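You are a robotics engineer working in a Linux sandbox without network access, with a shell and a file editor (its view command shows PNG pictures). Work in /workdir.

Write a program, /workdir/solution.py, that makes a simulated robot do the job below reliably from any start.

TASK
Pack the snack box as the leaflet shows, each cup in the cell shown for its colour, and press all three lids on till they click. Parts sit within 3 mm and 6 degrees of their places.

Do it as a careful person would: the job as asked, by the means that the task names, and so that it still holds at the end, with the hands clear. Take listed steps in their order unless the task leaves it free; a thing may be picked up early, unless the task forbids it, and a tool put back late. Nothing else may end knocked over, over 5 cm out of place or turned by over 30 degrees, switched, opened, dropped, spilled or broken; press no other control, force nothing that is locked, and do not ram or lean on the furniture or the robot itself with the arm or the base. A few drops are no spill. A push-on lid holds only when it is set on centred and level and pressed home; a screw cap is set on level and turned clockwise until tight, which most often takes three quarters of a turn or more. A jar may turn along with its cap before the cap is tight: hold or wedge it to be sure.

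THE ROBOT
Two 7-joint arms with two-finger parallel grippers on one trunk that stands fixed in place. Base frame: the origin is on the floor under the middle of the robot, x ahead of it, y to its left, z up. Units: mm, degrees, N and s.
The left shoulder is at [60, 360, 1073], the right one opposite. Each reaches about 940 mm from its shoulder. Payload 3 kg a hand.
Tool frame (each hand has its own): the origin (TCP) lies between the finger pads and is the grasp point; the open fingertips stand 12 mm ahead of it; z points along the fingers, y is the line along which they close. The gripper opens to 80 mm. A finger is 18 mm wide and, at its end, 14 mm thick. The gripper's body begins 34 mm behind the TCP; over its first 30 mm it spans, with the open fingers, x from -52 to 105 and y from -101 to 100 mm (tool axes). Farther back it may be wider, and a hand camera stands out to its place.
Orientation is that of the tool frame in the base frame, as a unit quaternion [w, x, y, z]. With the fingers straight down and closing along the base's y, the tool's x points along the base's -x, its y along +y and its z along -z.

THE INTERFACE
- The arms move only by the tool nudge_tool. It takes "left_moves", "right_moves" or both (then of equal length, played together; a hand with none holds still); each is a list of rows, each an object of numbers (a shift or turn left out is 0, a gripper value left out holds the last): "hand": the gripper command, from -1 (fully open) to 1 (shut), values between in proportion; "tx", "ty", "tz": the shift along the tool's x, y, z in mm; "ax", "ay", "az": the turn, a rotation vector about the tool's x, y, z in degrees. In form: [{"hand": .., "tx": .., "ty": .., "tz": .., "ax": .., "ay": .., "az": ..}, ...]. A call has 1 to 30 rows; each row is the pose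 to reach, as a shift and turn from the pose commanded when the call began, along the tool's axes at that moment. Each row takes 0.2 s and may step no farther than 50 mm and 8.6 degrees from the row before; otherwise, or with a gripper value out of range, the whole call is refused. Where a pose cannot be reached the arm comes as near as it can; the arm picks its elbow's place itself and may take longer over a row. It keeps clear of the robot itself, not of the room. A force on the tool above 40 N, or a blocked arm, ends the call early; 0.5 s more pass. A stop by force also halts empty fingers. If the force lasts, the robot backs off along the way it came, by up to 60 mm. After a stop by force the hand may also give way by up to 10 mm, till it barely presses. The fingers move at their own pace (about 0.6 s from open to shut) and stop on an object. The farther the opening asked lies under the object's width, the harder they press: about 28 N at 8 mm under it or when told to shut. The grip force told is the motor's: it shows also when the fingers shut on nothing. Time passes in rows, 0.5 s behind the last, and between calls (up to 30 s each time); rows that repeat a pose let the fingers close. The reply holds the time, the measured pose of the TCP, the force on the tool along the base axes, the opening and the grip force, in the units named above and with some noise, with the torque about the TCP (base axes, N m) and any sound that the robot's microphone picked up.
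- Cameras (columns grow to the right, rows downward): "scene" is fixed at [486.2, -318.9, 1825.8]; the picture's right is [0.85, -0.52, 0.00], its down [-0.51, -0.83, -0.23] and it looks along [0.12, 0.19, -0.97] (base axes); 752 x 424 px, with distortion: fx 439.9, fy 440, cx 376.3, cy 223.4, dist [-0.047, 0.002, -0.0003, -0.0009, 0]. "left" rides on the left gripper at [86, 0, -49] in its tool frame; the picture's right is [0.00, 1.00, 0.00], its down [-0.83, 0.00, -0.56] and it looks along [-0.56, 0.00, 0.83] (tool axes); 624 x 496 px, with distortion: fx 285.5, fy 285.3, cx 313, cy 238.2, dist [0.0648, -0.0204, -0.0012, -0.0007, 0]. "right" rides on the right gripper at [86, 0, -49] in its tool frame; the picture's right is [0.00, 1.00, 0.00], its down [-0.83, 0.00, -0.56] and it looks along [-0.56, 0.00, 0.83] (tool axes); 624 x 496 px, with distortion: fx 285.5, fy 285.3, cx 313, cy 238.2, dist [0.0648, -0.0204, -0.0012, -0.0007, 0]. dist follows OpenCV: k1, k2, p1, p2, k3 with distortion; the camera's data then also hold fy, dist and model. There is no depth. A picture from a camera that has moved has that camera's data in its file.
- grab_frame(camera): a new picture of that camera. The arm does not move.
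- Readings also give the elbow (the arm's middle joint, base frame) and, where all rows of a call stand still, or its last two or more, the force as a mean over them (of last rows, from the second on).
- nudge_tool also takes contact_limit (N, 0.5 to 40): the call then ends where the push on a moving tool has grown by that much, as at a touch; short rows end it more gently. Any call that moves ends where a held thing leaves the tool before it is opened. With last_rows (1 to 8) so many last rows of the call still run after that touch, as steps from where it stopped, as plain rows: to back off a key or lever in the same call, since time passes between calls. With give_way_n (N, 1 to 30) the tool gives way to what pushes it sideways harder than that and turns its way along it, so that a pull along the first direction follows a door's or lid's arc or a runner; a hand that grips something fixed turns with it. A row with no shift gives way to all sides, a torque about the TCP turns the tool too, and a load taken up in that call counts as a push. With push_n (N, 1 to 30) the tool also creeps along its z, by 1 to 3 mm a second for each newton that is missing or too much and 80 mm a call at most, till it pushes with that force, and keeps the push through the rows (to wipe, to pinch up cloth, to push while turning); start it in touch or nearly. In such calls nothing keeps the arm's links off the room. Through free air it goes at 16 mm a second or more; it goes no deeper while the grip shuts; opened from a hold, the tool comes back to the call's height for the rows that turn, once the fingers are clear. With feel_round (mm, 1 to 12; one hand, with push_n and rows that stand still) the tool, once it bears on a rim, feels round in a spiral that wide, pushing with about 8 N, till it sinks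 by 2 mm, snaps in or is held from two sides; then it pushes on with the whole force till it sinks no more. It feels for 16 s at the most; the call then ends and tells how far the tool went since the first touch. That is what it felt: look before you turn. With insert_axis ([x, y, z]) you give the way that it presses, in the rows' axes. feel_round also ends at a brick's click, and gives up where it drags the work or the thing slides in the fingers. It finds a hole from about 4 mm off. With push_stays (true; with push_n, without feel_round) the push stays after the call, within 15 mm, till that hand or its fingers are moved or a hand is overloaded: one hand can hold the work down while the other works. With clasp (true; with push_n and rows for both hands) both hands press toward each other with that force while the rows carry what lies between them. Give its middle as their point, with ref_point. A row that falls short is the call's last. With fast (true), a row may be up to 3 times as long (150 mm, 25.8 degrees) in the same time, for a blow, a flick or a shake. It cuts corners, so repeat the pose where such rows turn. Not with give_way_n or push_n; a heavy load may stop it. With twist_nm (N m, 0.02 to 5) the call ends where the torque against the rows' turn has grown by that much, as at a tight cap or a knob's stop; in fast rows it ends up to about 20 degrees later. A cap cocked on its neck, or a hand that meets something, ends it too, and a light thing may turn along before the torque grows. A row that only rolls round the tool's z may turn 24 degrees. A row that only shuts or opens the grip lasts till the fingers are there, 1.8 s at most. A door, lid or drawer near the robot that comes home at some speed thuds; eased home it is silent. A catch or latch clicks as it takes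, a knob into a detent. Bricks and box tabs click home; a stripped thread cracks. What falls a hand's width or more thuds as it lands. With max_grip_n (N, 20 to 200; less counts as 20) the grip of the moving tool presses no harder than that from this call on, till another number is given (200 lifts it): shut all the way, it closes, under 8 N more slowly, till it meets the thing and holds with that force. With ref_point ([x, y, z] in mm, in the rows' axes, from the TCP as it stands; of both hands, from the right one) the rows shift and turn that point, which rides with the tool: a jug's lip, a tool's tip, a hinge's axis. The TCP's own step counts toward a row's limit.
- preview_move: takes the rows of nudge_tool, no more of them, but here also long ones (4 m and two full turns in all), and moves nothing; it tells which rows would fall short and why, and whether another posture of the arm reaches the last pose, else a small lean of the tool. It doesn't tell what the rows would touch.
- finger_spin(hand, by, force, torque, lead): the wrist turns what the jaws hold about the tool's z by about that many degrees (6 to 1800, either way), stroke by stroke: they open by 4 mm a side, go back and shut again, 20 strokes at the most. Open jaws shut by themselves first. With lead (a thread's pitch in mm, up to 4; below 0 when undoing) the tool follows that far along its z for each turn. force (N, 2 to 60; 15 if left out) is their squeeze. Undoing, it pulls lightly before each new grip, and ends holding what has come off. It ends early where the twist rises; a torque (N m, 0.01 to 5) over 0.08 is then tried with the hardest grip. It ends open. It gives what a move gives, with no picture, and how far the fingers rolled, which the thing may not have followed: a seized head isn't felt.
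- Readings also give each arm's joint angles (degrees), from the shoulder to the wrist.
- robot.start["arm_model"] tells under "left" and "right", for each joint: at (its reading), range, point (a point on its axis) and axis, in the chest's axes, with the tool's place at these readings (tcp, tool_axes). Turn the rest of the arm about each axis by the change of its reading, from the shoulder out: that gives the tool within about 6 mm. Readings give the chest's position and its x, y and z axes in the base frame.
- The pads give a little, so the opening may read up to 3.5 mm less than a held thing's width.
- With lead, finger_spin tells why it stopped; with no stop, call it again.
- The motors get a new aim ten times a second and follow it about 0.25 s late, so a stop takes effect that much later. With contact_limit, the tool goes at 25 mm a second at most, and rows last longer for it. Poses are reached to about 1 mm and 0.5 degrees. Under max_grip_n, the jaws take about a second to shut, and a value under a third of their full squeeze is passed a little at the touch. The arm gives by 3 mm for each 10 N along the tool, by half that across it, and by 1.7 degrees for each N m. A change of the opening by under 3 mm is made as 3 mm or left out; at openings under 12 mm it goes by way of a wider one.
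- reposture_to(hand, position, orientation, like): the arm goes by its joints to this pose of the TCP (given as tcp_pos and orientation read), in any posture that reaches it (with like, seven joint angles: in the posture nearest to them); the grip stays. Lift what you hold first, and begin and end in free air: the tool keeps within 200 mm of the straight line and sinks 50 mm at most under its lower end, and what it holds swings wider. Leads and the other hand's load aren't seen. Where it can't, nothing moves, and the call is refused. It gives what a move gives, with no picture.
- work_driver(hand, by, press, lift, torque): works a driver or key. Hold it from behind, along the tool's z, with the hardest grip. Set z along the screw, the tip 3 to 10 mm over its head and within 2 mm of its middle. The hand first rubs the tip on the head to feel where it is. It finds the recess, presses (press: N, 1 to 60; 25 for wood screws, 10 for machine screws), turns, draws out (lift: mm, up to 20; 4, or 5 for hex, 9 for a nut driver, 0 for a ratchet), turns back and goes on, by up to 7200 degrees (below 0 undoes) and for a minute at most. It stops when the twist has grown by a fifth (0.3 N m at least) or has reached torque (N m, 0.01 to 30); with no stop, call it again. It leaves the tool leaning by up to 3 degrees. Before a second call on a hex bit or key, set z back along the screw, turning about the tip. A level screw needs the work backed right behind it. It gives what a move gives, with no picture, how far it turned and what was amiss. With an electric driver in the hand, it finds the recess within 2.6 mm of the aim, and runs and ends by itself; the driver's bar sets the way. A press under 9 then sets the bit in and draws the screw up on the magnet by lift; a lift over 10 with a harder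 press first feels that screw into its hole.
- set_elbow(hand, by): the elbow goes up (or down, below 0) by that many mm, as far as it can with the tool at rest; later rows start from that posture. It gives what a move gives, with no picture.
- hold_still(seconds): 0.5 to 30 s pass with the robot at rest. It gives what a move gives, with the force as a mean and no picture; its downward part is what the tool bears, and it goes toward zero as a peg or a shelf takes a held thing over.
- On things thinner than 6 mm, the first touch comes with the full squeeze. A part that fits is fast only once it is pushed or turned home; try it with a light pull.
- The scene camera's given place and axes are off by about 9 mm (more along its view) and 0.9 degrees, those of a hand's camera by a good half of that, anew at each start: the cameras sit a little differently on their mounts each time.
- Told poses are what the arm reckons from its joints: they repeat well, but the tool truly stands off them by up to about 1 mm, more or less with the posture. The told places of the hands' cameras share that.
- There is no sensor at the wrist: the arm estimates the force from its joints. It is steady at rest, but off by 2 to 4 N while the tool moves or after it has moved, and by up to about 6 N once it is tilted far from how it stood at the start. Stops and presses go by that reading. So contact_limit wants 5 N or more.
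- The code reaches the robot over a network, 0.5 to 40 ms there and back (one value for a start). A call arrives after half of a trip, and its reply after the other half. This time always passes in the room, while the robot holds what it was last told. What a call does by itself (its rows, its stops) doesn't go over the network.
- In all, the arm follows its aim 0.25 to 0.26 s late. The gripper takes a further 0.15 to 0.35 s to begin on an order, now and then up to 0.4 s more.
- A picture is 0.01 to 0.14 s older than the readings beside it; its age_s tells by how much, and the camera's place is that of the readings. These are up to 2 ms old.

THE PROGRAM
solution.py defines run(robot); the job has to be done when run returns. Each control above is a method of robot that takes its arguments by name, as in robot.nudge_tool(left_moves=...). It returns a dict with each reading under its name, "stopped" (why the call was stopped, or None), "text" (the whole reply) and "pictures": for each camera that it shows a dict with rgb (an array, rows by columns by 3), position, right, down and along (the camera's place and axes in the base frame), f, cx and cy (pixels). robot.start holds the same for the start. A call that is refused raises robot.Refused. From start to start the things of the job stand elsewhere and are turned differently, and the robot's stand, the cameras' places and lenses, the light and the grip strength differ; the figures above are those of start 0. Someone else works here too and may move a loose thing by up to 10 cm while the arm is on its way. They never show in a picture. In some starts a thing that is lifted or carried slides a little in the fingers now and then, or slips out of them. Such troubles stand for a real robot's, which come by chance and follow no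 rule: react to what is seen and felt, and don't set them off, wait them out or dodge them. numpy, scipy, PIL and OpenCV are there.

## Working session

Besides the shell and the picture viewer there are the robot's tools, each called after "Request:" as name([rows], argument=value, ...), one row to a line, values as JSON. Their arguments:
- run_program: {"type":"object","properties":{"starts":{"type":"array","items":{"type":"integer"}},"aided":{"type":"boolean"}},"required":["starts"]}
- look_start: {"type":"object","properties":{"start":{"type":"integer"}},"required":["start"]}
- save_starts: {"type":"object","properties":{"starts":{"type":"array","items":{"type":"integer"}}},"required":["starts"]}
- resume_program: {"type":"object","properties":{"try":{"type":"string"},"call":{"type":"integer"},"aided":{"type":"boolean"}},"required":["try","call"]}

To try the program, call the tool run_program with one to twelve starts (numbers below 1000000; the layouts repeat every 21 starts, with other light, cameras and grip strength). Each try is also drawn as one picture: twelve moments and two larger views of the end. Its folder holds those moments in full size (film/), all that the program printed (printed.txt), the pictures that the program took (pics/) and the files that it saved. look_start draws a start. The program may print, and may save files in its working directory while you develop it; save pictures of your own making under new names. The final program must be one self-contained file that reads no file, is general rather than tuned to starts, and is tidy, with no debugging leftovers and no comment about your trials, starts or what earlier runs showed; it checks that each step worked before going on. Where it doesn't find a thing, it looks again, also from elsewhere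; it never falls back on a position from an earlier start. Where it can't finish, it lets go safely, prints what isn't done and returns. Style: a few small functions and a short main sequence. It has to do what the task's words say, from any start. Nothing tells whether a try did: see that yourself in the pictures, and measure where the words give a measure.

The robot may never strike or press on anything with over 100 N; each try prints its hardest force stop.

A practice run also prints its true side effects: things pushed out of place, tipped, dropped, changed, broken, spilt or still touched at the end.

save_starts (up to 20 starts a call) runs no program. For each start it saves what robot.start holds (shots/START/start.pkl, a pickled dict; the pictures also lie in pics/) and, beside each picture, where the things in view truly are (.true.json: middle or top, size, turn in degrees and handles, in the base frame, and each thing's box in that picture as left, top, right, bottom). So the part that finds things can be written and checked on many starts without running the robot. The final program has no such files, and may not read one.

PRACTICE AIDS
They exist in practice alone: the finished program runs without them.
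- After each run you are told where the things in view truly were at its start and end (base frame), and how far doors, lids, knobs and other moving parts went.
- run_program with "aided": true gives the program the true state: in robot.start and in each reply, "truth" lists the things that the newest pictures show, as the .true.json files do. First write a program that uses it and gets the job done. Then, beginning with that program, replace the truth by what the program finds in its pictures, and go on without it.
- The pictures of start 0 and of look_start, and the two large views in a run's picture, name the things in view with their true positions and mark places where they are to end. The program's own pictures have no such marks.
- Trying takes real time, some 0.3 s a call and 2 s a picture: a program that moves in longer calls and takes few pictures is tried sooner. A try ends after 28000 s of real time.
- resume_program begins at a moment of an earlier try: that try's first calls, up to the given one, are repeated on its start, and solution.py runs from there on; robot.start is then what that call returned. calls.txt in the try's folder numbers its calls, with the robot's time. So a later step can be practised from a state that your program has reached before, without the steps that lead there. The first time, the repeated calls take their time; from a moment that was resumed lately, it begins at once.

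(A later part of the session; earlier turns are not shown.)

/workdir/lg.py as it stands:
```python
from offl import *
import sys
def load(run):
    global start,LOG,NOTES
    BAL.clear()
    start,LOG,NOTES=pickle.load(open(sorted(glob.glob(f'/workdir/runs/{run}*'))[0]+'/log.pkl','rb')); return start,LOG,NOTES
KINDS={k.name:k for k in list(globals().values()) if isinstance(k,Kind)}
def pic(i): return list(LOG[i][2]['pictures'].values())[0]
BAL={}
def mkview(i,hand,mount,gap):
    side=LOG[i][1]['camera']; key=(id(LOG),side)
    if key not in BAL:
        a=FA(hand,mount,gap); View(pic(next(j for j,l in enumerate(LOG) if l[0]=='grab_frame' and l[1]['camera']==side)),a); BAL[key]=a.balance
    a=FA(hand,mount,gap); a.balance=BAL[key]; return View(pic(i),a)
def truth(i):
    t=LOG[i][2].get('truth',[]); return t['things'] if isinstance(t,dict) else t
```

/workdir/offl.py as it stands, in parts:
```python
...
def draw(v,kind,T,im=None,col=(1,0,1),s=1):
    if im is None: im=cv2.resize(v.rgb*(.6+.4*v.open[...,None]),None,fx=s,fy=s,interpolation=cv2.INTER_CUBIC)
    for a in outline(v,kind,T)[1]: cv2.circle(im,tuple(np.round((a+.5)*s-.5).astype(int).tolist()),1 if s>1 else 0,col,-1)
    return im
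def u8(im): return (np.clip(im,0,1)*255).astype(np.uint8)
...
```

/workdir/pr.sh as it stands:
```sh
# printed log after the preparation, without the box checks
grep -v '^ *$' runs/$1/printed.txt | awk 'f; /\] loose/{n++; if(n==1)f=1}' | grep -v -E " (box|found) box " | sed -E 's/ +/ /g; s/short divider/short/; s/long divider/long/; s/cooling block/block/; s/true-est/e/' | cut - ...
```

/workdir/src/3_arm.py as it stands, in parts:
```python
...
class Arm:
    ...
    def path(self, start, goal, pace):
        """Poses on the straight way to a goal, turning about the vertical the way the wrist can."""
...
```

Request:
run_program(starts=[2,5,8,11,13,16], aided=true)

```text
start 2: the program ran to its end; ended at 345 s after 172 calls; force stops 1, the hardest at 40 N; side effects: none; picture: runs/036_start2/film.png
truly, at the start (base frame, mm): snack box middle [662.0, 85.0, 767.0], turned -101.0 degrees; cooling block middle [562.0, 459.0, 758.0], turned -59.0 degrees; cooling block middle [568.0, 353.0, 758.0], turned -90.0 degrees; cooling block middle [569.0, 265.0, 758.0], turned -90.0 degrees; short divider middle [560.0, -145.0, 772.0], turned 0.0 degrees; short divider middle [560.0, -185.0, 772.0], turned 0.0 degrees; long divider middle [600.0, -105.0, 762.0], turned 0.0 degrees; pepper cup middle [606.0, -330.0, 770.0], turned -90.0 degrees; cucumber cup middle [705.0, -149.0, 770.0], turned -2.0 degrees; cheese cup middle [606.0, -247.0, 770.0], turned -90.0 degrees; olive cup middle [467.0, -257.0, 766.0], turned -121.0 degrees; hummus pot middle [674.0, -223.0, 770.0], turned 91.0 degrees; hummus pot middle [690.0, -330.0, 770.0], turned -90.0 degrees; dip lid middle [889.0, -263.0, 746.0], turned 10.0 degrees; dip lid middle [826.0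, -350.0, 751.0], turned 99.0 degrees; snack box lid middle [750.0, 355.0, 778.0], turned 84.0 degrees
truly, at the end (base frame, mm): snack box middle [626.0, 59.0, 767.0], turned -102.0 degrees; cooling block middle [562.0, 459.0, 758.0], turned -59.0 degrees; cooling block middle [568.0, 353.0, 758.0], turned -90.0 degrees; cooling block middle [569.0, 265.0, 758.0], turned -90.0 degrees; short divider middle [620.0, 27.0, 768.0], turned -12.0 degrees; short divider middle [591.0, -66.0, 746.0], turned -13.0 degrees; long divider middle [600.0, -105.0, 762.0], turned 0.0 degrees; pepper cup middle [606.0, -330.0, 770.0], turned -90.0 degrees; cucumber cup middle [705.0, -149.0, 770.0], turned -2.0 degrees; cheese cup middle [606.0, -247.0, 770.0], turned -90.0 degrees; olive cup middle [464.0, -256.0, 766.0], turned -122.0 degrees; hummus pot middle [674.0, -223.0, 770.0], turned 91.0 degrees; hummus pot middle [690.0, -330.0, 770.0], turned -90.0 degrees; dip lid middle [889.0, -263.0, 746.0], turned 10.0 degrees; dip lid middle [823.0, -351.0, 751.0], turned 99.0 degrees; snack box lid middle [750.0, 355.0, 778.0], turned 84.0 degrees

start 5: the program ran to its end; ended at 863 s after 432 calls; force stops 0; side effects: none; picture: runs/036_start5/film.png
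truly, at the start (base frame, mm): snack box middle [722.0, 107.0, 767.0], turned 178.0 degrees; cooling block middle [673.0, 461.0, 758.0], turned -97.0 degrees; cooling block middle [663.0, 374.0, 758.0], turned -97.0 degrees; cooling block middle [652.0, 287.0, 758.0], turned -97.0 degrees; short divider middle [653.0, -162.0, 772.0], turned 0.0 degrees; short divider middle [654.0, -202.0, 772.0], turned 0.0 degrees; long divider middle [693.0, -122.0, 762.0], turned 0.0 degrees; pepper cup middle [700.0, -347.0, 770.0], turned -90.0 degrees; cucumber cup middle [585.0, -252.0, 770.0], turned -140.0 degrees; cheese cup middle [780.0, -269.0, 770.0], turned 31.0 degrees; olive cup middle [616.0, -347.0, 770.0], turned -90.0 degrees; hummus pot middle [778.0, -174.0, 770.0], turned -68.0 degrees; hummus pot middle [784.0, -346.0, 770.0], turned -90.0 degrees; dip lid middle [876.0, -37.0, 746.0], turned 110.0 degrees; dip lid middle [872.0, -346.0, 754.0], turned -90.0 degrees; snack box lid middle [833.0, 353.0, 778.0], turned -97.0 degrees
truly, at the end (base frame, mm): snack box middle [658.0, 6.0, 767.0], turned 177.0 degrees; cooling block middle [724.0, 2.0, 754.0], turned 177.0 degrees; cooling block middle [658.0, 5.0, 754.0], turned 177.0 degrees; cooling block middle [592.0, 9.0, 754.0], turned 177.0 degrees; short divider middle [691.0, 3.0, 768.0], turned 87.0 degrees; short divider middle [625.0, 6.0, 768.0], turned 87.0 degrees; long divider middle [676.0, -106.0, 753.0], turned -4.0 degrees; pepper cup middle [700.0, -347.0, 770.0], turned -90.0 degrees; cucumber cup middle [584.0, -254.0, 770.0], turned -140.0 degrees; cheese cup middle [780.0, -269.0, 770.0], turned 31.0 degrees; olive cup middle [616.0, -348.0, 770.0], turned -90.0 degrees; hummus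 pot middle [779.0, -185.0, 770.0], turned -64.0 degrees; hummus pot middle [784.0, -347.0, 770.0], turned -90.0 degrees; dip lid middle [876.0, -37.0, 746.0], turned 110.0 degrees; dip lid middle [872.0, -346.0, 754.0], turned -90.0 degrees; snack box lid middle [833.0, 353.0, 778.0], turned -97.0 degrees

start 8: the program ran to its end; ended at 337 s after 174 calls; force stops 0; side effects: none; picture: runs/036_start8/film.png
truly, at the start (base frame, mm): snack box middle [716.0, 8.0, 767.0], turned 6.0 degrees; cooling block middle [585.0, 388.0, 758.0], turned -114.0 degrees; cooling block middle [601.0, 292.0, 758.0], turned -90.0 degrees; cooling block middle [585.0, 173.0, 758.0], turned 45.0 degrees; short divider middle [610.0, -195.0, 772.0], turned 0.0 degrees; short divider middle [610.0, -235.0, 772.0], turned 0.0 degrees; long divider middle [650.0, -155.0, 762.0], turned 0.0 degrees; pepper cup middle [629.0, -395.0, 770.0], turned 118.0 degrees; cucumber cup middle [521.0, -300.0, 767.0], turned -6.0 degrees; cheese cup middle [656.0, -297.0, 770.0], turned -90.0 degrees; olive cup middle [770.0, -208.0, 770.0], turned -130.0 degrees; hummus pot middle [740.0, -297.0, 770.0], turned -90.0 degrees; hummus pot middle [740.0, -380.0, 770.0], turned -90.0 degrees; dip lid middle [862.0, -303.0, 754.0], turned -179.0 degrees; dip lid middle [827.0, -380.0, 754.0], turned -90.0 degrees; snack box lid middle [773.0, 292.0, 778.0], turned -90.0 degrees
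truly, at the end (base frame, mm): snack box middle [661.0, 23.0, 767.0], turned 5.0 degrees; cooling block middle [585.0, 388.0, 758.0], turned -114.0 degrees; cooling block middle [601.0, 292.0, 758.0], turned -90.0 degrees; cooling block middle [585.0, 173.0, 758.0], turned 45.0 degrees; short divider middle [599.0, 16.0, 758.0], turned 92.0 degrees; short divider middle [629.0, 20.0, 768.0], turned 95.0 degrees; long divider middle [650.0, -155.0, 762.0], turned 0.0 degrees; pepper cup middle [629.0, -395.0, 770.0], turned 118.0 degrees; cucumber cup middle [521.0, -300.0, 767.0], turned -6.0 degrees; cheese cup middle [656.0, -297.0, 770.0], turned -90.0 degrees; olive cup middle [770.0, -208.0, 770.0], turned -130.0 degrees; hummus pot middle [740.0, -297.0, 770.0], turned -90.0 degrees; hummus pot middle [740.0, -380.0, 770.0], turned -90.0 degrees; dip lid middle [862.0, -303.0, 754.0], turned -179.0 degrees; dip lid middle [827.0, -380.0, 754.0], turned -90.0 degrees; snack box lid middle [773.0, 292.0, 778.0], turned -90.0 degrees

start 11: the program ran to its end; ended at 1821 s after 669 calls; force stops 0; side effects: none; picture: runs/036_start11/film.png
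truly, at the start (base frame, mm): snack box middle [702.0, 63.0, 767.0], turned 82.0 degrees; cooling block middle [630.0, 432.0, 758.0], turned -95.0 degrees; cooling block middle [623.0, 344.0, 758.0], turned -95.0 degrees; cooling block middle [616.0, 256.0, 758.0], turned -95.0 degrees; short divider middle [617.0, -150.0, 772.0], turned 1.0 degrees; short divider middle [618.0, -190.0, 772.0], turned 1.0 degrees; long divider middle [656.0, -109.0, 762.0], turned 1.0 degrees; pepper cup middle [668.0, -333.0, 770.0], turned -89.0 degrees; cucumber cup middle [582.0, -252.0, 770.0], turned -89.0 degrees; cheese cup middle [666.0, -250.0, 770.0], turned -89.0 degrees; olive cup middle [584.0, -335.0, 770.0], turned -89.0 degrees; hummus pot middle [750.0, -248.0, 770.0], turned -89.0 degrees; hummus pot middle [752.0, -331.0, 770.0], turned -89.0 degrees; dip lid middle [832.0, -232.0, 754.0], turned 61.0 degrees; dip lid middle [875.0, -337.0, 752.0], turned 4.0 degrees; snack box lid middle [795.0, 330.0, 778.0], turned -95.0 degrees
truly, at the end (base frame, mm): snack box middle [586.0, 97.0, 767.0], turned 82.0 degrees; cooling block middle [630.0, 432.0, 758.0], turned -95.0 degrees; cooling block middle [623.0, 344.0, 758.0], turned -95.0 degrees; cooling block middle [616.0, 256.0, 758.0], turned -95.0 degrees; short divider middle [582.0, 64.0, 768.0], turned -7.0 degrees; short divider middle [583.0, 56.0, 792.0], turned -4.0 degrees; long divider middle [624.0, 125.0, 794.0], turned -8.0 degrees; pepper cup middle [668.0, -333.0, 770.0], turned -89.0 degrees; cucumber cup middle [582.0, -253.0, 770.0], turned -89.0 degrees; cheese cup middle [666.0, -251.0, 770.0], turned -89.0 degrees; olive cup middle [584.0, -336.0, 770.0], turned -89.0 degrees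; hummus pot middle [750.0, -248.0, 770.0], turned -89.0 degrees; hummus pot middle [752.0, -331.0, 770.0], turned -89.0 degrees; dip lid middle [832.0, -232.0, 754.0], turned 61.0 degrees; dip lid middle [875.0, -337.0, 752.0], turned 4.0 degrees; snack box lid middle [795.0, 330.0, 778.0], turned -95.0 degrees

start 13: the program ran to its end; ended at 516 s after 256 calls; force stops 0; side effects: none; picture: runs/036_start13/film.png
truly, at the start (base frame, mm): snack box middle [719.0, -65.0, 767.0], turned -12.0 degrees; cooling block middle [656.0, 335.0, 758.0], turned -89.0 degrees; cooling block middle [659.0, 247.0, 758.0], turned -89.0 degrees; cooling block middle [661.0, 159.0, 758.0], turned -89.0 degrees; short divider middle [643.0, -265.0, 772.0], turned 2.0 degrees; short divider middle [644.0, -305.0, 772.0], turned 2.0 degrees; long divider middle [681.0, -224.0, 762.0], turned 2.0 degrees; pepper cup middle [784.0, -280.0, 770.0], turned -73.0 degrees; cucumber cup middle [608.0, -368.0, 770.0], turned -88.0 degrees; cheese cup middle [707.0, -366.0, 770.0], turned -88.0 degrees; olive cup middle [610.0, -451.0, 770.0], turned -88.0 degrees; hummus pot middle [694.0, -448.0, 770.0], turned 104.0 degrees; hummus pot middle [778.0, -446.0, 770.0], turned -88.0 degrees; dip lid middle [901.0, -338.0, 754.0], turned -178.0 degrees; dip lid middle [854.0, -469.0, 754.0], turned 16.0 degrees; snack box lid middle [831.0, 251.0, 778.0], turned -89.0 degrees
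truly, at the end (base frame, mm): snack box middle [665.0, -2.0, 767.0], turned 1.0 degrees; cooling block middle [656.0, 335.0, 758.0], turned -89.0 degrees; cooling block middle [659.0, 247.0, 758.0], turned -89.0 degrees; cooling block middle [661.0, 159.0, 758.0], turned -89.0 degrees; short divider middle [667.0, -3.0, 757.0], turned 86.0 degrees; short divider middle [698.0, -3.0, 768.0], turned 91.0 degrees; long divider middle [681.0, -224.0, 762.0], turned 2.0 degrees; pepper cup middle [784.0, -280.0, 770.0], turned -73.0 degrees; cucumber cup middle [608.0, -368.0, 770.0], turned -88.0 degrees; cheese cup middle [707.0, -366.0, 770.0], turned -88.0 degrees; olive cup middle [610.0, -451.0, 770.0], turned -88.0 degrees; hummus pot middle [694.0, -449.0, 770.0], turned 104.0 degrees; hummus pot middle [778.0, -446.0, 770.0], turned -88.0 degrees; dip lid middle [901.0, -338.0, 754.0], turned -178.0 degrees; dip lid middle [854.0, -469.0, 754.0], turned 17.0 degrees; snack box lid middle [831.0, 251.0, 778.0], turned -89.0 degrees

start 16: the program ran to its end; ended at 589 s after 317 calls; force stops 0; side effects: none; picture: runs/036_start16/film.png
truly, at the start (base frame, mm): snack box middle [636.0, 24.0, 767.0], turned 168.0 degrees; cooling block middle [573.0, 424.0, 758.0], turned 154.0 degrees; cooling block middle [565.0, 314.0, 758.0], turned -93.0 degrees; cooling block middle [515.0, 205.0, 758.0], turned -126.0 degrees; short divider middle [536.0, -211.0, 772.0], turned 3.0 degrees; short divider middle [538.0, -251.0, 772.0], turned 3.0 degrees; long divider middle [575.0, -169.0, 762.0], turned 3.0 degrees; pepper cup middle [591.0, -394.0, 770.0], turned -87.0 degrees; cucumber cup middle [503.0, -315.0, 770.0], turned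 -87.0 degrees; cheese cup middle [652.0, -311.0, 770.0], turned -1.0 degrees; olive cup middle [507.0, -398.0, 770.0], turned -87.0 degrees; hummus pot middle [664.0, -230.0, 770.0], turned 14.0 degrees; hummus pot middle [675.0, -390.0, 770.0], turned -87.0 degrees; dip lid middle [758.0, -303.0, 754.0], turned -87.0 degrees; dip lid middle [762.0, -386.0, 754.0], turned -87.0 degrees; snack box lid middle [737.0, 306.0, 778.0], turned -93.0 degrees
truly, at the end (base frame, mm): snack box middle [643.0, 24.0, 767.0], turned 168.0 degrees; cooling block middle [707.0, 11.0, 754.0], turned -12.0 degrees; cooling block middle [643.0, 24.0, 754.0], turned 168.0 degrees; cooling block middle [579.0, 38.0, 754.0], turned 168.0 degrees; short divider middle [676.0, 18.0, 768.0], turned 78.0 degrees; short divider middle [611.0, 31.0, 768.0], turned 78.0 degrees; long divider middle [644.0, 25.0, 778.0], turned -12.0 degrees; pepper cup middle [591.0, -394.0, 770.0], turned -87.0 degrees; cucumber cup middle [503.0, -315.0, 770.0], turned -87.0 degrees; cheese cup middle [652.0, -311.0, 770.0], turned -1.0 degrees; olive cup middle [507.0, -398.0, 770.0], turned -87.0 degrees; hummus pot middle [664.0, -230.0, 770.0], turned 14.0 degrees; hummus pot middle [675.0, -390.0, 770.0], turned -87.0 degrees; dip lid middle [758.0, -303.0, 754.0], turned -87.0 degrees; dip lid middle [762.0, -386.0, 754.0], turned -87.0 degrees; snack box lid middle [737.0, 306.0, 778.0], turned -93.0 degrees
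```

```bash
cd /workdir && for s in 2 8 13; do echo == $s; sh pr.sh 036_start$s 190 | awk '/TEST drop/{c++} c>=1' | tail -28; done
```

```text
== 2
== 8
short: TEST
[103] n15 search short (617.2,16.1,740.0) y-0.0 t0.0 sup [0.06, 0.0, 0.01] | e [-21.2 -6.1 7. ] y85.0 t92
[103] n16 stray short (619.8,9.4,771.6) y2.7 t92.5 sup [0.97, 0.98, 0.99] | e [ 0.1 -0.8 0.5] y85.0 t92
[105] n17 locate short (609.9,-234.7,748.3) y0.3 t0.0 sup [0.95] off [ 0.6 0.4 -0. 0. 0. 0.3] | e [ 0.1 -0.3 -0.3] y0.0 t0
[105] grasp 0 0 3
[105] plan 3
[107] n18 pick short (610.1,-234.6,748.3) y0.3 t0.0 sup [0.95, 1.0] | e [-0.1 -0.4 -0.3] y0.0 t0
[121] short by False [ 0.4 0.2 -0.1 0. -0.2 0. ]
[127] n21 after short (615.9,17.2,743.0) y-84.3 t0.7 sup [0.57] off [-0.2 0. -1. -0. -0.7 0. ] | e [ 1.1 -0.5 1. ] y96.0 t0
[129] n22 locate short (614.7,17.9,771.5) y12.0 t92.3 sup [0.65] off [-7.5 3.4 5.6 3.6 9.1 -0.5] | e [ -3.9 -2.2 -12.6] y92.0 t90
[129] plan 91
[131] n23 pick short (615.6,18.6,773.4) y11.1 t91.7 sup [0.73, 0.4] | e [ -4.8 -2.6 -14.7] y92.0 t90
 [134] right t238.8 {'contact_limit': 7} [598.4, -35.6, 805.3] F [1.2, -0.1, 1.7] open 61.9 0.2 stopped in row 6 (right hand) TOUCH
short: the fingers missed it
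[149] n26 search short (595.9,10.8,740.0) y-0.0 t0.0 sup [0.07, 0.0, 0.06] | e [ 3.1 4.2 -6. ] y92.0 t90
[149] n27 stray short (576.1,12.7,750.9) y16.1 t84.9 sup [0.95, 0.97, 0.76] | e [-1. 1.2 5. ] y92.0 t90
[151] n28 locate short (574.3,12.3,751.1) y18.2 t85.1 sup [0.85] off [-0.4 0.2 -1.8 -0.6 2.1 0.6] | e [0.8 0.7 4.8] y92.0 t90
[151] plan 191
[155] n29 pick short (574.8,12.6,752.0) y17.3 t85.0 sup [0.87, 0.66] | e [0.4 0.7 3.9] y92.0 t90
 [157] right t292.4 {'contact_limit': 7} [601.6, -53.0, 808.6] F [-0.4, -3.0, 0.2] open 62.1 0.0 stopped in row 13 (right hand) TOUCH
short: the fingers did not get round it
[170] n32 search short (600.0,13.8,740.0) y-0.0 t0.0 sup [0.09, 0.06, 0.01] | e [-1. 2.2 -6. ] y92.0 t90
[170] n33 stray short (623.2,15.0,752.3) y1.4 t90.1 sup [0.91, 0.94, 0.82] | e [-0.2 1.5 5.7] y92.0 t90
[172] n34 locate short (622.3,15.9,752.5) y2.2 t90.0 sup [0.92] off [-0.8 0.4 0.8 0.3 1. -0.4] | e [0.7 1.1 5.6] y92.0 t90
[172] plan 211
TEST gave up: short the hands cannot get at the short divider
Stopped: the hands cannot get at the short. Not done: short divider, block, cooling block, cooling block, long
cpu 88.692446271 
== 13
[192] n40 search short (662.8,-3.5,740.0) y-0.0 t0.0 sup [0.06, 0.05, 0.01] | e [ 0.2 0.5 -7. ] y86.0 t90
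[192] n41 stray short (686.5,-5.8,753.7) y3.0 t92.0 sup [0.89, 0.96, 0.94] | e [0.4 1.1 4.2] y86.0 t90
[194] n42 locate short (685.9,-5.3,753.6) y4.1 t92.0 sup [0.69] off [-0.4 0.1 0.6 0.4 1.4 0.4] | e [1. 1.2 4.2] y86.0 t90
[194] plan 148
[197] n43 pick short (686.1,-5.0,755.2) y4.1 t91.9 sup [0.63, 0.38] | e [0.8 1. 2.6] y86.0 t90
 [199] right t380.4 {'contact_limit': 7} [661.5, -22.9, 804.2] F [-1.2, 0.0, 1.2] open 61.9 0.0 stopped in row 9 (right hand) TOUCH
short: the fingers did not get round it
[212] n46 search short (662.6,-4.1,740.0) y-0.0 t0.0 sup [0.05, 0.04, 0.01] | e [ 0.4 1.1 -7. ] y86.0 t90
[212] n47 stray short (687.4,-6.0,752.3) y-4.5 t90.1 sup [0.94, 0.96, 0.88] | e [-0.5 1. 4.7] y86.0 t90
[214] n48 locate short (686.2,-6.0,752.3) y-3.2 t90.0 sup [0.7] off [ 0.1 -0.1 1.2 0.4 1.5 0.5] | e [0.7 1.6 4.7] y86.0 t90
[214] plan 182
[217] n49 pick short (686.4,-5.7,753.9) y-3.2 t90.0 sup [0.69, 0.35] | e [0.6 1.4 3.1] y86.0 t90
 [219] right t427.4 {'contact_limit': 7} [661.7, -41.8, 803.9] F [-0.4, 0.1, 0.6] open 61.9 0.3 stopped in row 14 (right hand) TOUCH
short: the fingers did not get round it
[232] n52 search short (663.5,-4.0,740.0) y-0.0 t0.0 sup [0.05, 0.04, 0.02] | e [ 0.5 1. -7. ] y86.0 t90
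[232] n53 stray short (687.4,-6.1,752.5) y-14.7 t87.3 sup [0.92, 0.95, 0.91] | e [0.4 0.7 3.3] y86.0 t90
[234] n54 locate short (687.1,-5.4,752.5) y-12.9 t87.3 sup [0.71] off [-0.7 0.2 0.4 0.5 1.5 0.4] | e [0.8 0.7 3.4] y86.0 t90
[234] plan 191
[237] n55 pick short (687.5,-4.6,755.5) y-14.1 t87.2 sup [0.67, 0.46] | e [ 0.4 -0.1 0.3] y86.0 t90
 [239] right t473.4 {'contact_limit': 7} [663.5, -22.9, 804.0] F [-1.1, 0.4, 0.0] open 61.9 0.1 stopped in row 11 (right hand) TOUCH
short: the fingers did not get round it
[252] n58 search short (663.6,-3.7,740.0) y-0.0 t0.0 sup [0.07, 0.04, 0.04] | e [ 3.4 0.7 -7. ] y86.0 t90
[252] n59 stray short (691.0,-4.6,757.5) y11.3 t94.3 sup [0.86, 0.96, 0.97] | e [-0.1 0.3 1.3] y86.0 t90
[254] n60 locate short (690.6,-4.5,757.6) y12.3 t94.2 sup [0.71] off [-0.1 0.1 0.4 0.2 1.1 -0.2] | e [0.3 0.7 1.2] y86.0 t90
[254] plan 210
TEST gave up: short the hands cannot get at the short divider
Stopped: the hands cannot get at the short. Not done: short divider, block, cooling block, cooling block, long
cpu 158.499414617 
```

```bash
cd /workdir && grep -v '^ *$' runs/036_start2/printed.txt | cut -c1-200 | tail -32; for s in 5 11; do echo == $s; sh pr.sh 036_start$s 190 | grep -v search | awk '/TEST drop/{c++} c>=1' | head -60; done
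```

```text
[91] grasp 0 0 2
[91] plan 2
[94] n16 pick short divider (560.2,-145.0,747.8) y-0.3 t0.0 sup [0.98, 1.0] | true-est [-0.2 -0.   0.2] y0.0 t0
[102] n17 box box (625.3,59.2,740.0) y-101.9 t0.0 sup [1.0] off [-0.1  0.   0.   0.   0.   0. ] | true-est [ 0.7 -0.2 -0. ] y-102.0 t0
[108] short by False [ 0.  -0.3  0.1 -0.1  0.   0.2]
[114] n18 box box (626.1,58.1,740.0) y-102.0 t0.0 sup [0.98] off [ 1.   1.  -0.  -0.   0.  -0.2] | true-est [-0.1  0.9 -0. ] y-102.0 t0
[114] n19 after short divider (619.4,25.8,744.6) y-12.0 t0.2 sup [0.94] off [ 0.2  0.   0.6 -0.  -0.2  0. ] | true-est [ 0.7  0.2 -0.6] y-12.0 t0
[116] n20 locate short divider (559.9,-185.4,748.7) y-0.1 t0.0 sup [0.95] off [ 0.7 -0.3 -0.1  0.  -0.  -0.7] | true-est [ 0.1  0.4 -0.7] y0.0 t0
[116] grasp 0 5 4
[116] plan 4
[118] n21 pick short divider (560.2,-184.8,746.9) y-0.3 t0.0 sup [0.96, 1.0] | true-est [-0.2 -0.2  1.1] y0.0 t0
   [123] right t204.7 {} [604.2, -14.5, 876.8] F [0.1, -1.7, 1.5] open 0.0 26.9 stopped in row 10 (right hand): the held thing left the tool
short divider: it slipped out of the right hand
[130] n22 box box (625.6,59.0,740.0) y-102.0 t0.0 sup [1.0] off [-0.8 -0.6 -0.   0.  -0.  -0. ] | true-est [ 0.4  0.  -0. ] y-102.0 t0
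[130] n23 found box (625.6,59.0,740.0) y-102.0 t0.0 sup [1.0] | true-est [0.4 0.  0. ] y-102.0 t0
[136] n24 search short divider (604.2,-14.5,740.0) y-0.0 t0.0 sup [0.0, 0.0, 0.02] | true-est [15.8 40.5  4. ] y-12.0 t0
[144] n25 search short divider (656.1,-191.9,740.0) y-0.0 t0.0 sup [0.0, 0.01, 0.07, 0.06] | true-est [-66.1 119.9 -18. ] y-3.0 t80
[144] n26 stray short divider (592.0,-52.6,742.1) y-7.9 t79.4 sup [0.8, 0.79, 0.62] | true-est [ 1.2  4.  -0.5] y-3.0 t80
[146] n27 locate short divider (592.9,-53.5,742.1) y-8.3 t79.3 sup [0.53] off [ 1.  -0.1  0.8 -0.  -0.5 -0.1] | true-est [ 0.5  4.9 -0.6] y-3.0 t80
[146] plan 257
[148] drag 98 [-88.   18.7   0. ]
   [151] right t303.2 {'contact_limit': 6} [589.7, -77.3, 762.9] F [-0.8, 0.2, 1.4] open 0.0 27.4 stopped in row 19 (right hand) TOUCH
   [153] right t305.6 {'push_n': 5, 'contact_limit': 22} [576.6, -73.8, 762.2] F [-1.0, 0.0, 2.1] open 0.0 0.1 stopped in row 5 (right hand): the force on the tool passed its limit at 40 N (the readin
short divider: stopped in row 5 (right hand): the force on the tool passed its limit at 40 N (the readings are from after the stop); the commanded pose is now the measured one
[160] n28 box box (626.2,59.6,740.0) y-102.0 t0.0 sup [0.99] off [-0.7  0.4 -0.   0.  -0.   0. ] | true-est [-0.2 -0.6  0. ] y-102.0 t0
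[160] n29 found box (626.2,59.6,740.0) y-102.0 t0.0 sup [0.99] | true-est [-0.2 -0.6  0. ] y-102.0 t0
[166] n30 search short divider (588.8,-76.0,740.0) y-0.0 t0.0 sup [0.08, 0.11, 0.17] | true-est [  2.2  10.  -18. ] y-13.0 t83
[166] n31 stray short divider (596.3,-49.9,730.6) y-2.4 t59.5 sup [0.75, 0.93, 0.85] | true-est [1.1 3.6 3.3] y-13.0 t83
[168] n32 locate short divider (591.9,-51.5,730.4) y-5.5 t59.1 sup [0.4] off [-3.9 -1.1  2.4 -0.7 -2.6 -1.5] | true-est [6.5 4.7 3.3] y-13.0 t83
[170] n33 locate short divider (595.1,-48.4,730.3) y-1.3 t59.0 sup [0.57] off [-1.6  0.5 -1.  -0.4  1.3  0.7] | true-est [1.8 2.1 3.3] y-13.0 t83
Stopped: cannot convert float infinity to integer. Not done: short divider, cooling block, cooling block, cooling block, long divider
cpu 95.428860696 
== 5
TEST drop short [ -4.7 -22.5 -0. ]
short: TEST
[102] n16 stray short (678.4,2.5,770.7) y-175.5 t90.0 sup [0.93, 0.99, 0.98] | e [ 0.7 -1.3 -0.7] y94.0 t90
[104] n17 locate short (653.4,-201.7,748.4) y0.4 t0.0 sup [0.95] off [ 0.8 -0.4 -0. -0. -0. -0.1] | e [ 0.6 -0.3 -0.4] y0.0 t0
[104] grasp 0 0 3
[104] plan 3
[106] n18 pick short (653.6,-201.8,748.8) y0.3 t0.0 sup [0.95, 0.99] | e [ 0.4 -0.2 -0.8] y0.0 t0
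 [118] right t209.6 {'contact_limit': 7} [689.7, 11.8, 834.7] F [1.2, -1.7, 1.6] open 2.7 32.6 stopped in row 4 (right hand) TOUCH
[119] short by True [ -3.2 -0.1 -47.7 -0.2 3. -0.1]
 [124] right t218.2 {'contact_limit': 7} [688.6, 11.3, 833.9] F [2.0, 0.0, 1.0] open 2.7 33.3 stopped in row 4 (right hand) TOUCH
[125] short by True [ -2.7 -0.2 -46.9 -0. 3. -0. ]
 [130] right t227.0 {'contact_limit': 7} [690.9, 11.2, 833.2] F [-0.5, -2.3, -1.1] open 2.7 33.0 stopped in row 5 (right hand) TOUCH
[131] short by True [ -2.6 -0.1 -46.2 0. 1.8 0.2]
 [136] right t236.0 {'contact_limit': 7} [690.0, 11.1, 833.0] F [0.2, -1.3, -2.1] open 2.7 33.2 stopped in row 6 (right hand) TOUCH
[137] short by True [ -0.5 -0.4 -46. 0.5 1.1 -0. ]
 [143] right t247.0 {'contact_limit': 7} [689.3, 7.5, 817.1] F [2.1, -2.0, 0.1] open 2.7 33.3 stopped in row 6 (right hand) TOUCH
[144] short by True [ -0.9 0.1 -30.1 -0.2 0. 0.5]
short: it does not go into its place
 [148] right t255.9 {'contact_limit': 7} [654.8, -202.5, 818.6] F [-1.0, -0.7, 0.3] open 2.7 33.3 stopped in row 5 (right hand) TOUCH
[161] n23 stray short (640.5,-202.0,759.6) y-73.4 t90.0 sup [0.99, 0.99, 0.99] | e [ 0.8 -1. -0.6] y1.0 t90
[163] n24 locate short (680.9,5.9,770.6) y-176.1 t90.0 sup [0.8] off [-3. -1.2 2.7 -0.2 0.5 0.1] | e [ 0.2 -0.5 -2.6] y94.0 t90
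[163] plan 9
[166] n25 pick short (680.7,5.3,765.9) y-175.9 t89.9 sup [0.89, 0.77] | e [0.3 0.1 2.1] y94.0 t90
[173] n26 lifted short (679.9,6.9,877.3) y-175.9 t89.9 sup [0.97] off [-0.8 -2.5 -0.4 0. 0. 3.5] | e [ 1.2 -1.6 -0.3] y94.0 t90
[178] n27 pick short (558.7,7.5,930.9) y-78.3 t49.1 sup [1.0, 0.88] | e [0.1 1.2 0.4] y116.0 t50
[196] short by False [-0.1 0.2 0.3 -0.1 0.1 -0. ]
[202] n30 after short (691.4,4.6,744.0) y87.3 t0.4 sup [0.91] off [-0.3 -0. 0. 0. 0.4 -0. ] | e [-0.4 0.2 -0. ] y88.0 t0
[209] n33 locate short (641.2,-202.1,759.8) y34.8 t90.0 sup [0.99] off [ 0.7 -0.2 -0.1 -0. -0. 0. ] | e [ 0.1 -0.9 -0.8] y1.0 t90
[209] plan 13
[212] n34 pick short (640.9,-202.2,760.1) y-50.5 t90.0 sup [0.99, 0.87] | e [ 0.4 -0.8 -1.1] y1.0 t90
 [215] right t397.5 {'contact_limit': 7} [701.6, -177.1, 778.7] F [-1.5, -1.4, -1.1] open 62.1 0.0 stopped in row 4 (right hand) TOUCH
short: the fingers did not get round it
[228] n38 stray short (640.6,-202.1,759.0) y-26.0 t90.0 sup [1.0, 1.0, 1.0] | e [ 0.6 -0.9 -0. ] y1.0 t90
[230] n39 locate short (640.9,-202.3,759.2) y-16.7 t90.0 sup [0.99] off [ 0.2 -0.2 -0.3 -0. 0.1 0. ] | e [ 0.4 -0.7 -0.2] y1.0 t90
[230] plan 15
[233] n40 pick short (640.8,-202.2,759.5) y10.5 t90.0 sup [0.99, 0.97] | e [ 0.5 -0.8 -0.5] y1.0 t90
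 [236] right t445.9 {'contact_limit': 7} [601.7, -176.1, 772.8] F [-1.7, -1.6, -2.0] open 62.1 0.0 stopped in row 6 (right hand) TOUCH
[241] n41 lifted short (640.9,-201.7,869.0) y-1.9 t88.2 sup [0.71] off [-1. 5. -1.3 2.6 1.2 0. ] | e [ 1. -0.3 0.3] y0.0 t88
[246] n42 pick short (560.5,9.2,928.2) y167.6 t47.4 sup [1.0, 0.72] | e [-1.5 -0. -1.5] y-31.0 t47
[264] short by False [ 0.3 -0. -0.4 -0. -0.3 -0.1]
[270] n45 after short (624.8,5.9,744.4) y87.1 t0.1 sup [0.87] off [-0.3 -0. 0.4 0. 0.1 -0. ] | e [-0.8 1.1 -0.4] y87.0 t0
[273] n46 locate block (652.7,286.8,748.5) y-7.4 t0.0 sup [1.0] off [ 1.1 0.5 0.1 0. -0. -0.4] | e [-0.7 0.2 -0.5] y-97.0 t0
[273] grasp 0 0 2
[273] plan 2
[277] n47 pick block (652.7,286.4,748.5) y-7.1 t0.0 sup [1.0, 1.0] | e [-0.7 0.6 -0.5] y-97.0 t0
[288] short by False [ 0.1 0.7 -0.2 0.2 -0. -0.3]
[294] n50 after block (592.2,8.3,741.8) y87.0 t1.1 sup [0.96] off [ 0.5 0.7 -2.2 -0.8 0.8 -0.2] | e [-0.1 0.5 2.3] y178.0 t0
[296] n51 locate block (663.1,374.1,748.2) y-7.3 t0.0 sup [1.0] off [ 0.5 -0. -0.7 -0. -0. -0.3] | e [-0.1 -0.1 -0.2] y-97.0 t0
[296] grasp 0 0 2
[296] plan 2
[299] n52 pick block (663.5,373.8,748.7) y-7.2 t0.0 sup [1.0, 1.0] | e [-0.5 0.2 -0.7] y-97.0 t0
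[310] short by False [ 0.1 0.1 -0.3 -0.2 0. 0.2]
[316] n55 after block (658.0,5.5,742.5) y86.7 t0.8 sup [0.72] off [ 0.5 1.2 -1.5 -0.6 0.5 -0.1] | e [-0.9 0.4 1.5] y177.0 t0
[316] centring [-1.2 0.5]
 [320] left t594.8 {'contact_limit': 6} [657.9, 6.1, 776.4] F [0.9, 1.6, 2.6] open 0.0 25.8 stopped in row 20 (left hand) TOUCH
[328] n57 after block (658.3,4.3,743.0) y86.6 t0.6 sup [0.66] off [-0.6 -0.2 -1. 0.5 -0.3 -0.2] | e [-0.4 0.8 1. ] y177.0 t0
[331] n58 locate block (674.2,461.2,748.4) y-7.1 t0.0 sup [1.0] off [ 0.6 -0.3 -0.1 0. -0. 0. ] | e [-1.2 -0.2 -0.4] y-97.0 t0
[331] grasp 0 0 2
[331] plan 2
[334] n59 pick block (674.4,461.3,748.4) y-7.1 t0.0 sup [1.0, 1.0] | e [-1.4 -0.3 -0.4] y-97.0 t0
== 11
TEST drop short [-13.8 -90.2 -0. ]
short: TEST
[103] n16 stray short (585.8,-80.3,740.0) y-7.0 t0.0 sup [1.0, 0.96, 0.92] | e [0.2 0.3 0. ] y-7.0 t0
[105] n17 locate short (585.7,-80.3,740.1) y-6.8 t0.0 sup [0.95] off [-0.1 0.1 0.1 -0. 0. 0.1] | e [ 0.3 0.3 -0.1] y-7.0 t0
[105] grasp 0 0 200
[105] plan 200
short: the box had to be moved away from it
[130] n25 stray short (585.7,-80.2,739.6) y-7.0 t0.0 sup [1.0, 0.94, 0.94] | e [0.3 0.2 0.4] y-7.0 t0
[132] n26 locate short (585.4,-80.5,739.7) y-7.0 t0.0 sup [0.95] off [-0.3 -0.4 0.1 -0. 0. 0. ] | e [0.6 0.5 0.3] y-7.0 t0
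[132] grasp 0 0 12
[132] plan 12
[134] n27 pick short (586.2,-80.0,737.7) y-7.1 t0.0 sup [0.95, 0.99] | e [-0.2 -0. 2.3] y-7.0 t0
[148] short by False [-0.1 0. -0.1 -0.2 -0.1 -0.1]
[154] n30 after short (581.8,63.4,745.0) y-7.3 t0.2 sup [0.93] off [ 0.5 -0. 1. 0. -0.2 0.1] | e [ 0.3 0.6 -1. ] y-7.0 t0
[156] n31 locate short (618.2,-189.5,747.9) y1.6 t0.0 sup [0.95] off [ 0.1 0.3 -0. -0. -0. 0.1] | e [-0.2 -0.5 0.1] y1.0 t0
[156] grasp 0 0 2
[156] plan 2
[158] n32 pick short (618.0,-189.6,748.1) y1.7 t0.0 sup [0.95, 1.0] | e [-0. -0.4 -0.1] y1.0 t0
TEST drop short [ 7.1 -80.1 -0. ]
short: TEST
[195] n38 stray short (586.2,25.5,783.1) y160.0 t138.5 sup [0.01, 0.0, 0.0] | e [-11. 24.1 2.9] y-7.0 t0
[198] n39 locate short (568.2,26.7,783.1) y159.8 t138.5 sup [0.07] off [-17.1 3.8 -4.3 -0. 0.1 0.2] | e [ 7. 23. 2.9] y-7.0 t0
[201] n40 locate short (585.5,27.0,783.1) y163.5 t138.5 sup [0.09] off [-1.2 -0.9 0.7 0.2 -2.3 -2.6] | e [-9.4 22.2 2.9] y-7.0 t0
[203] n41 locate short (609.8,45.3,783.1) y-175.2 t138.5 sup [0.33] off [ 14.3 -20. 18.5 1.1 -16.3 -18.6] | e [-27.9 2.8 2.9] y-7.0 t0
[205] n42 locate short (592.8,32.8,783.1) y151.8 t138.6 sup [0.05] off [ 3.4 -6.8 6.2 -0.4 5.4 6.1] | e [-19.6 18. 2.9] y-7.0 t0
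short: it is no longer where it was
[230] n48 stray short (577.2,18.2,768.7) y-40.6 t73.1 sup [0.0, 0.0, 0.0] | e [ 0.2 14.8 16.4] y-4.0 t25
[233] n49 locate short (587.0,22.3,768.7) y-27.5 t73.1 sup [0.19] off [ 7.9 3. 6.5 1.6 -12.4 3.8] | e [-4.5 9.8 16.4] y-4.0 t25
[236] n50 locate short (575.3,20.6,768.7) y-29.6 t73.1 sup [0.41] off [ -2.6 0.2 1.7 1.3 -10.4 3.2] | e [ 6.4 11.6 16.4] y-4.0 t25
[238] n51 locate short (577.0,24.7,768.7) y-26.4 t73.1 sup [0.21] off [ -2.3 1.5 6. 1.7 -13.4 4.1] | e [ 4. 16.3 -7.6] y-7.0 t0
[240] n52 locate short (590.1,25.4,768.7) y-19.0 t73.1 sup [0.35] off [ 9.7 4.4 10.2 2.6 -20.6 6.3] | e [-4.1 6.7 16.4] y-4.0 t25
short: it is no longer where it was
[265] n58 stray short (600.3,53.3,746.6) y-23.4 t40.5 sup [0.0, 0.0, 0.0] | e [-11.9 24.9 3.1] y-7.0 t0
[268] n59 locate short (584.2,52.3,746.6) y-19.7 t40.5 sup [0.04] off [-14.3 -5.5 4.9 0. 2.9 2.8] | e [ 3.1 26.4 3.1] y-7.0 t0
[271] n60 locate short (598.7,55.7,746.6) y-18.6 t40.5 sup [0.09] off [-2.5 1.2 -1. 0. 3.6 3.7] | e [-11.6 23.1 3.1] y-7.0 t0
[273] n61 locate short (600.9,78.4,746.7) y1.8 t40.5 sup [0.3] off [ -9.6 17.7 -15. 0.1 16.8 19.2] | e [-19.3 1.2 3.1] y-7.0 t0
[275] n62 locate short (601.0,56.4,746.6) y-27.7 t40.5 sup [0.07] off [-0.6 2.4 -2. -0.1 -2.3 -3.3] | e [-11.7 21.4 3.1] y-7.0 t0
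short: it is no longer where it was
[302] n68 stray short (584.7,26.3,783.0) y160.7 t138.1 sup [0.01, 0.0, 0.0] | e [-9.6 23.2 2.9] y-7.0 t0
[305] n69 locate short (575.0,28.6,783.0) y170.6 t138.1 sup [0.07] off [-9.9 0.8 -1.4 0.5 -6.7 -7.4] | e [ 2.8 19.9 2.9] y-7.0 t0
[308] n70 locate short (583.9,26.6,783.0) y164.3 t138.1 sup [0.1] off [-0.9 0. -0.1 0.2 -2.4 -2.7] | e [-7.8 22.5 2.9] y-7.0 t0
[310] n71 locate short (605.2,44.5,783.0) y-175.0 t138.1 sup [0.31] off [ 12.2 -17.9 16.8 1.3 -16.1 -18.1] | e [-23.5 3.5 2.9] y-7.0 t0
[312] n72 locate short (591.3,50.0,783.0) y-179.7 t138.1 sup [0.23] off [ -2.7 -18.3 16.2 1. -13. -14.6] | e [-10.9 -1.9 2.9] y-7.0 t0
short: it is no longer where it was
[337] n78 stray short (585.9,25.3,782.9) y160.2 t138.4 sup [0.0, 0.0, 0.0] | e [-10.7 24.3 3. ] y-7.0 t0
[340] n79 locate short (576.6,28.6,782.9) y169.4 t138.4 sup [0.06] off [-9.9 0. -0.7 0.4 -6.1 -6.9] | e [ 1. 20.1 3. ] y-7.0 t0
[344] n80 locate short (585.9,26.8,782.9) y163.6 t138.4 sup [0.09] off [-0.6 -1.1 0.9 0.2 -2.2 -2.5] | e [-9.8 22.4 3. ] y-7.0 t0
[346] n81 locate short (609.4,45.6,782.9) y-175.0 t138.3 sup [0.33] off [ 14.1 -20.3 18.9 1.2 -16.3 -18.5] | e [-27.6 2.4 3. ] y-7.0 t0
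[348] n82 locate short (591.0,50.8,782.9) y-179.3 t138.4 sup [0.26] off [ -5. -19.3 16.7 1. -13.6 -15.3] | e [-10.3 -2.7 3. ] y-7.0 t0
short: it is no longer where it was
[375] n88 stray short (578.4,18.4,768.8) y-43.9 t73.8 sup [0.0, 0.0, 0.0] | e [-0.5 14.4 16.5] y-4.0 t25
[378] n89 locate short (586.6,22.1,768.8) y-32.1 t73.9 sup [0.18] off [ 6.6 2.6 5.5 1.7 -11.2 3.3] | e [-4. 9.9 16.5] y-4.0 t25
[381] n90 locate short (582.1,19.9,768.8) y-34.0 t73.9 sup [0.37] off [ 3. 1.1 2.4 1.4 -9.4 2.7] | e [-0.3 12.1 16.5] y-4.0 t25
[383] n91 locate short (585.3,21.6,768.8) y-25.3 t73.9 sup [0.33] off [ 5.5 2.2 4.7 2.7 -17.7 5.2] | e [ 0. 10.4 16.5] y-4.0 t25
[385] n92 locate short (590.3,25.1,768.8) y-23.7 t73.9 sup [0.35] off [ 9.2 4.1 9.2 2.9 -19.2 5.6] | e [-4.3 7. 16.5] y-4.0 t25
short: it is no longer where it was
[411] n98 stray short (578.9,17.8,768.7) y-48.3 t75.0 sup [0.0, 0.0, 0.0] | e [-0.5 14.8 17.1] y-4.0 t25
[414] n99 locate short (587.0,22.0,768.8) y-37.7 t75.1 sup [0.17] off [ 6.4 2.7 5.9 1.8 -10.1 2.7] | e [-4.4 9.9 17.1] y-4.0 t25
[417] n100 locate short (583.6,19.5,768.8) y-39.7 t75.1 sup [0.36] off [ 4. 1.4 2.7 1.4 -8.2 2.2] | e [-1.8 12.5 17.1] y-4.0 t25
[419] n101 locate short (584.2,24.8,768.8) y-35.8 t75.1 sup [0.21] off [ 3. 2.6 7.8 2.1 -11.9 3.2] | e [-2.8 16.1 -6.9] y-7.0 t0
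```

```bash
cd /workdir && cat > t42.py <<'E'
from lg import *
from PIL import Image
run=sys.argv[1]; start,LOG,NOTES=load(run)
ims=[]
for n in map(int,sys.argv[2:]):
    what,name,T,vs=NOTES[n]
    for (i,hand,mount,g) in vs[:3]:
        v=mkview(i,hand,mount,g)
        ims.append(u8(draw(v,KINDS[name],T)*1.2))
while len(ims)%3: ims.append(0*ims[0])
im=np.vstack([np.hstack(ims[k:k+3]) for k in range(0,len(ims),3)])
Image.fromarray(im).resize((1650,im.shape[0]*1650//im.shape[1])).save('tmp/out.png')
E
python3 t42.py 036_start2 26 31; python3 - <<'E'
import sys; sys.path.insert(0,'/workdir')
from lg import *
start,LOG,NOTES=load('036_start2')
for i in range(148,156):
    n,k,r=LOG[i]
    if n=='nudge_tool': print(i,{a:b for a,b in k.items() if 'moves' not in a},r['right_tcp_pos'],r['right_orientation'],r['right_contact_force'],r['right_ft_torque'],r['right_opening'],r['stopped'])
E
```

```text
148 {} [589.1, -77.7, 834.3] [0.0, -0.435, 0.9, -0.001] [-0.8, 0.8, 0.7] [-0.28, -0.03, 0.1] 79.7 None
149 {} [589.5, -76.7, 814.1] [0.0, -0.436, 0.9, -0.001] [-1.6, -0.6, -0.6] [-0.02, -0.14, -0.02] 79.7 None
150 {} [589.5, -76.6, 813.7] [0.0, -0.436, 0.9, -0.001] [-1.0, -0.5, -0.8] [-0.04, -0.05, -0.02] 0.0 None
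151 {'contact_limit': 6} [589.7, -77.3, 762.9] [0.0, -0.436, 0.9, -0.002] [-0.8, 0.2, 1.4] [-0.06, -0.09, -0.09] 0.0 stopped in row 19 (right hand): the force on the tool changed by as much as was asked; the commanded pose now lies on the row's line, as far along as the tool got
152 {} [589.8, -77.0, 762.3] [0.0, -0.435, 0.9, -0.003] [-1.5, -1.8, 3.8] [-0.15, -0.05, -0.1] 0.0 None
153 {'push_n': 5, 'contact_limit': 22} [576.6, -73.8, 762.2] [0.003, -0.438, 0.899, -0.002] [-1.0, 0.0, 2.1] [-0.19, -0.02, 0.08] 0.0 stopped in row 5 (right hand): the force on the tool passed its limit at 40 N (the readings are from after the stop); the commanded pose is now the measured one
154 {} [576.6, -73.8, 762.6] [0.003, -0.438, 0.899, -0.002] [-1.0, -0.3, 1.3] [-0.1, -0.06, 0.1] 10.1 None
155 {} [576.4, -73.8, 812.2] [0.003, -0.438, 0.899, -0.002] [0.2, 0.5, -0.9] [-0.15, 0.05, 0.04] 10.1 None
```

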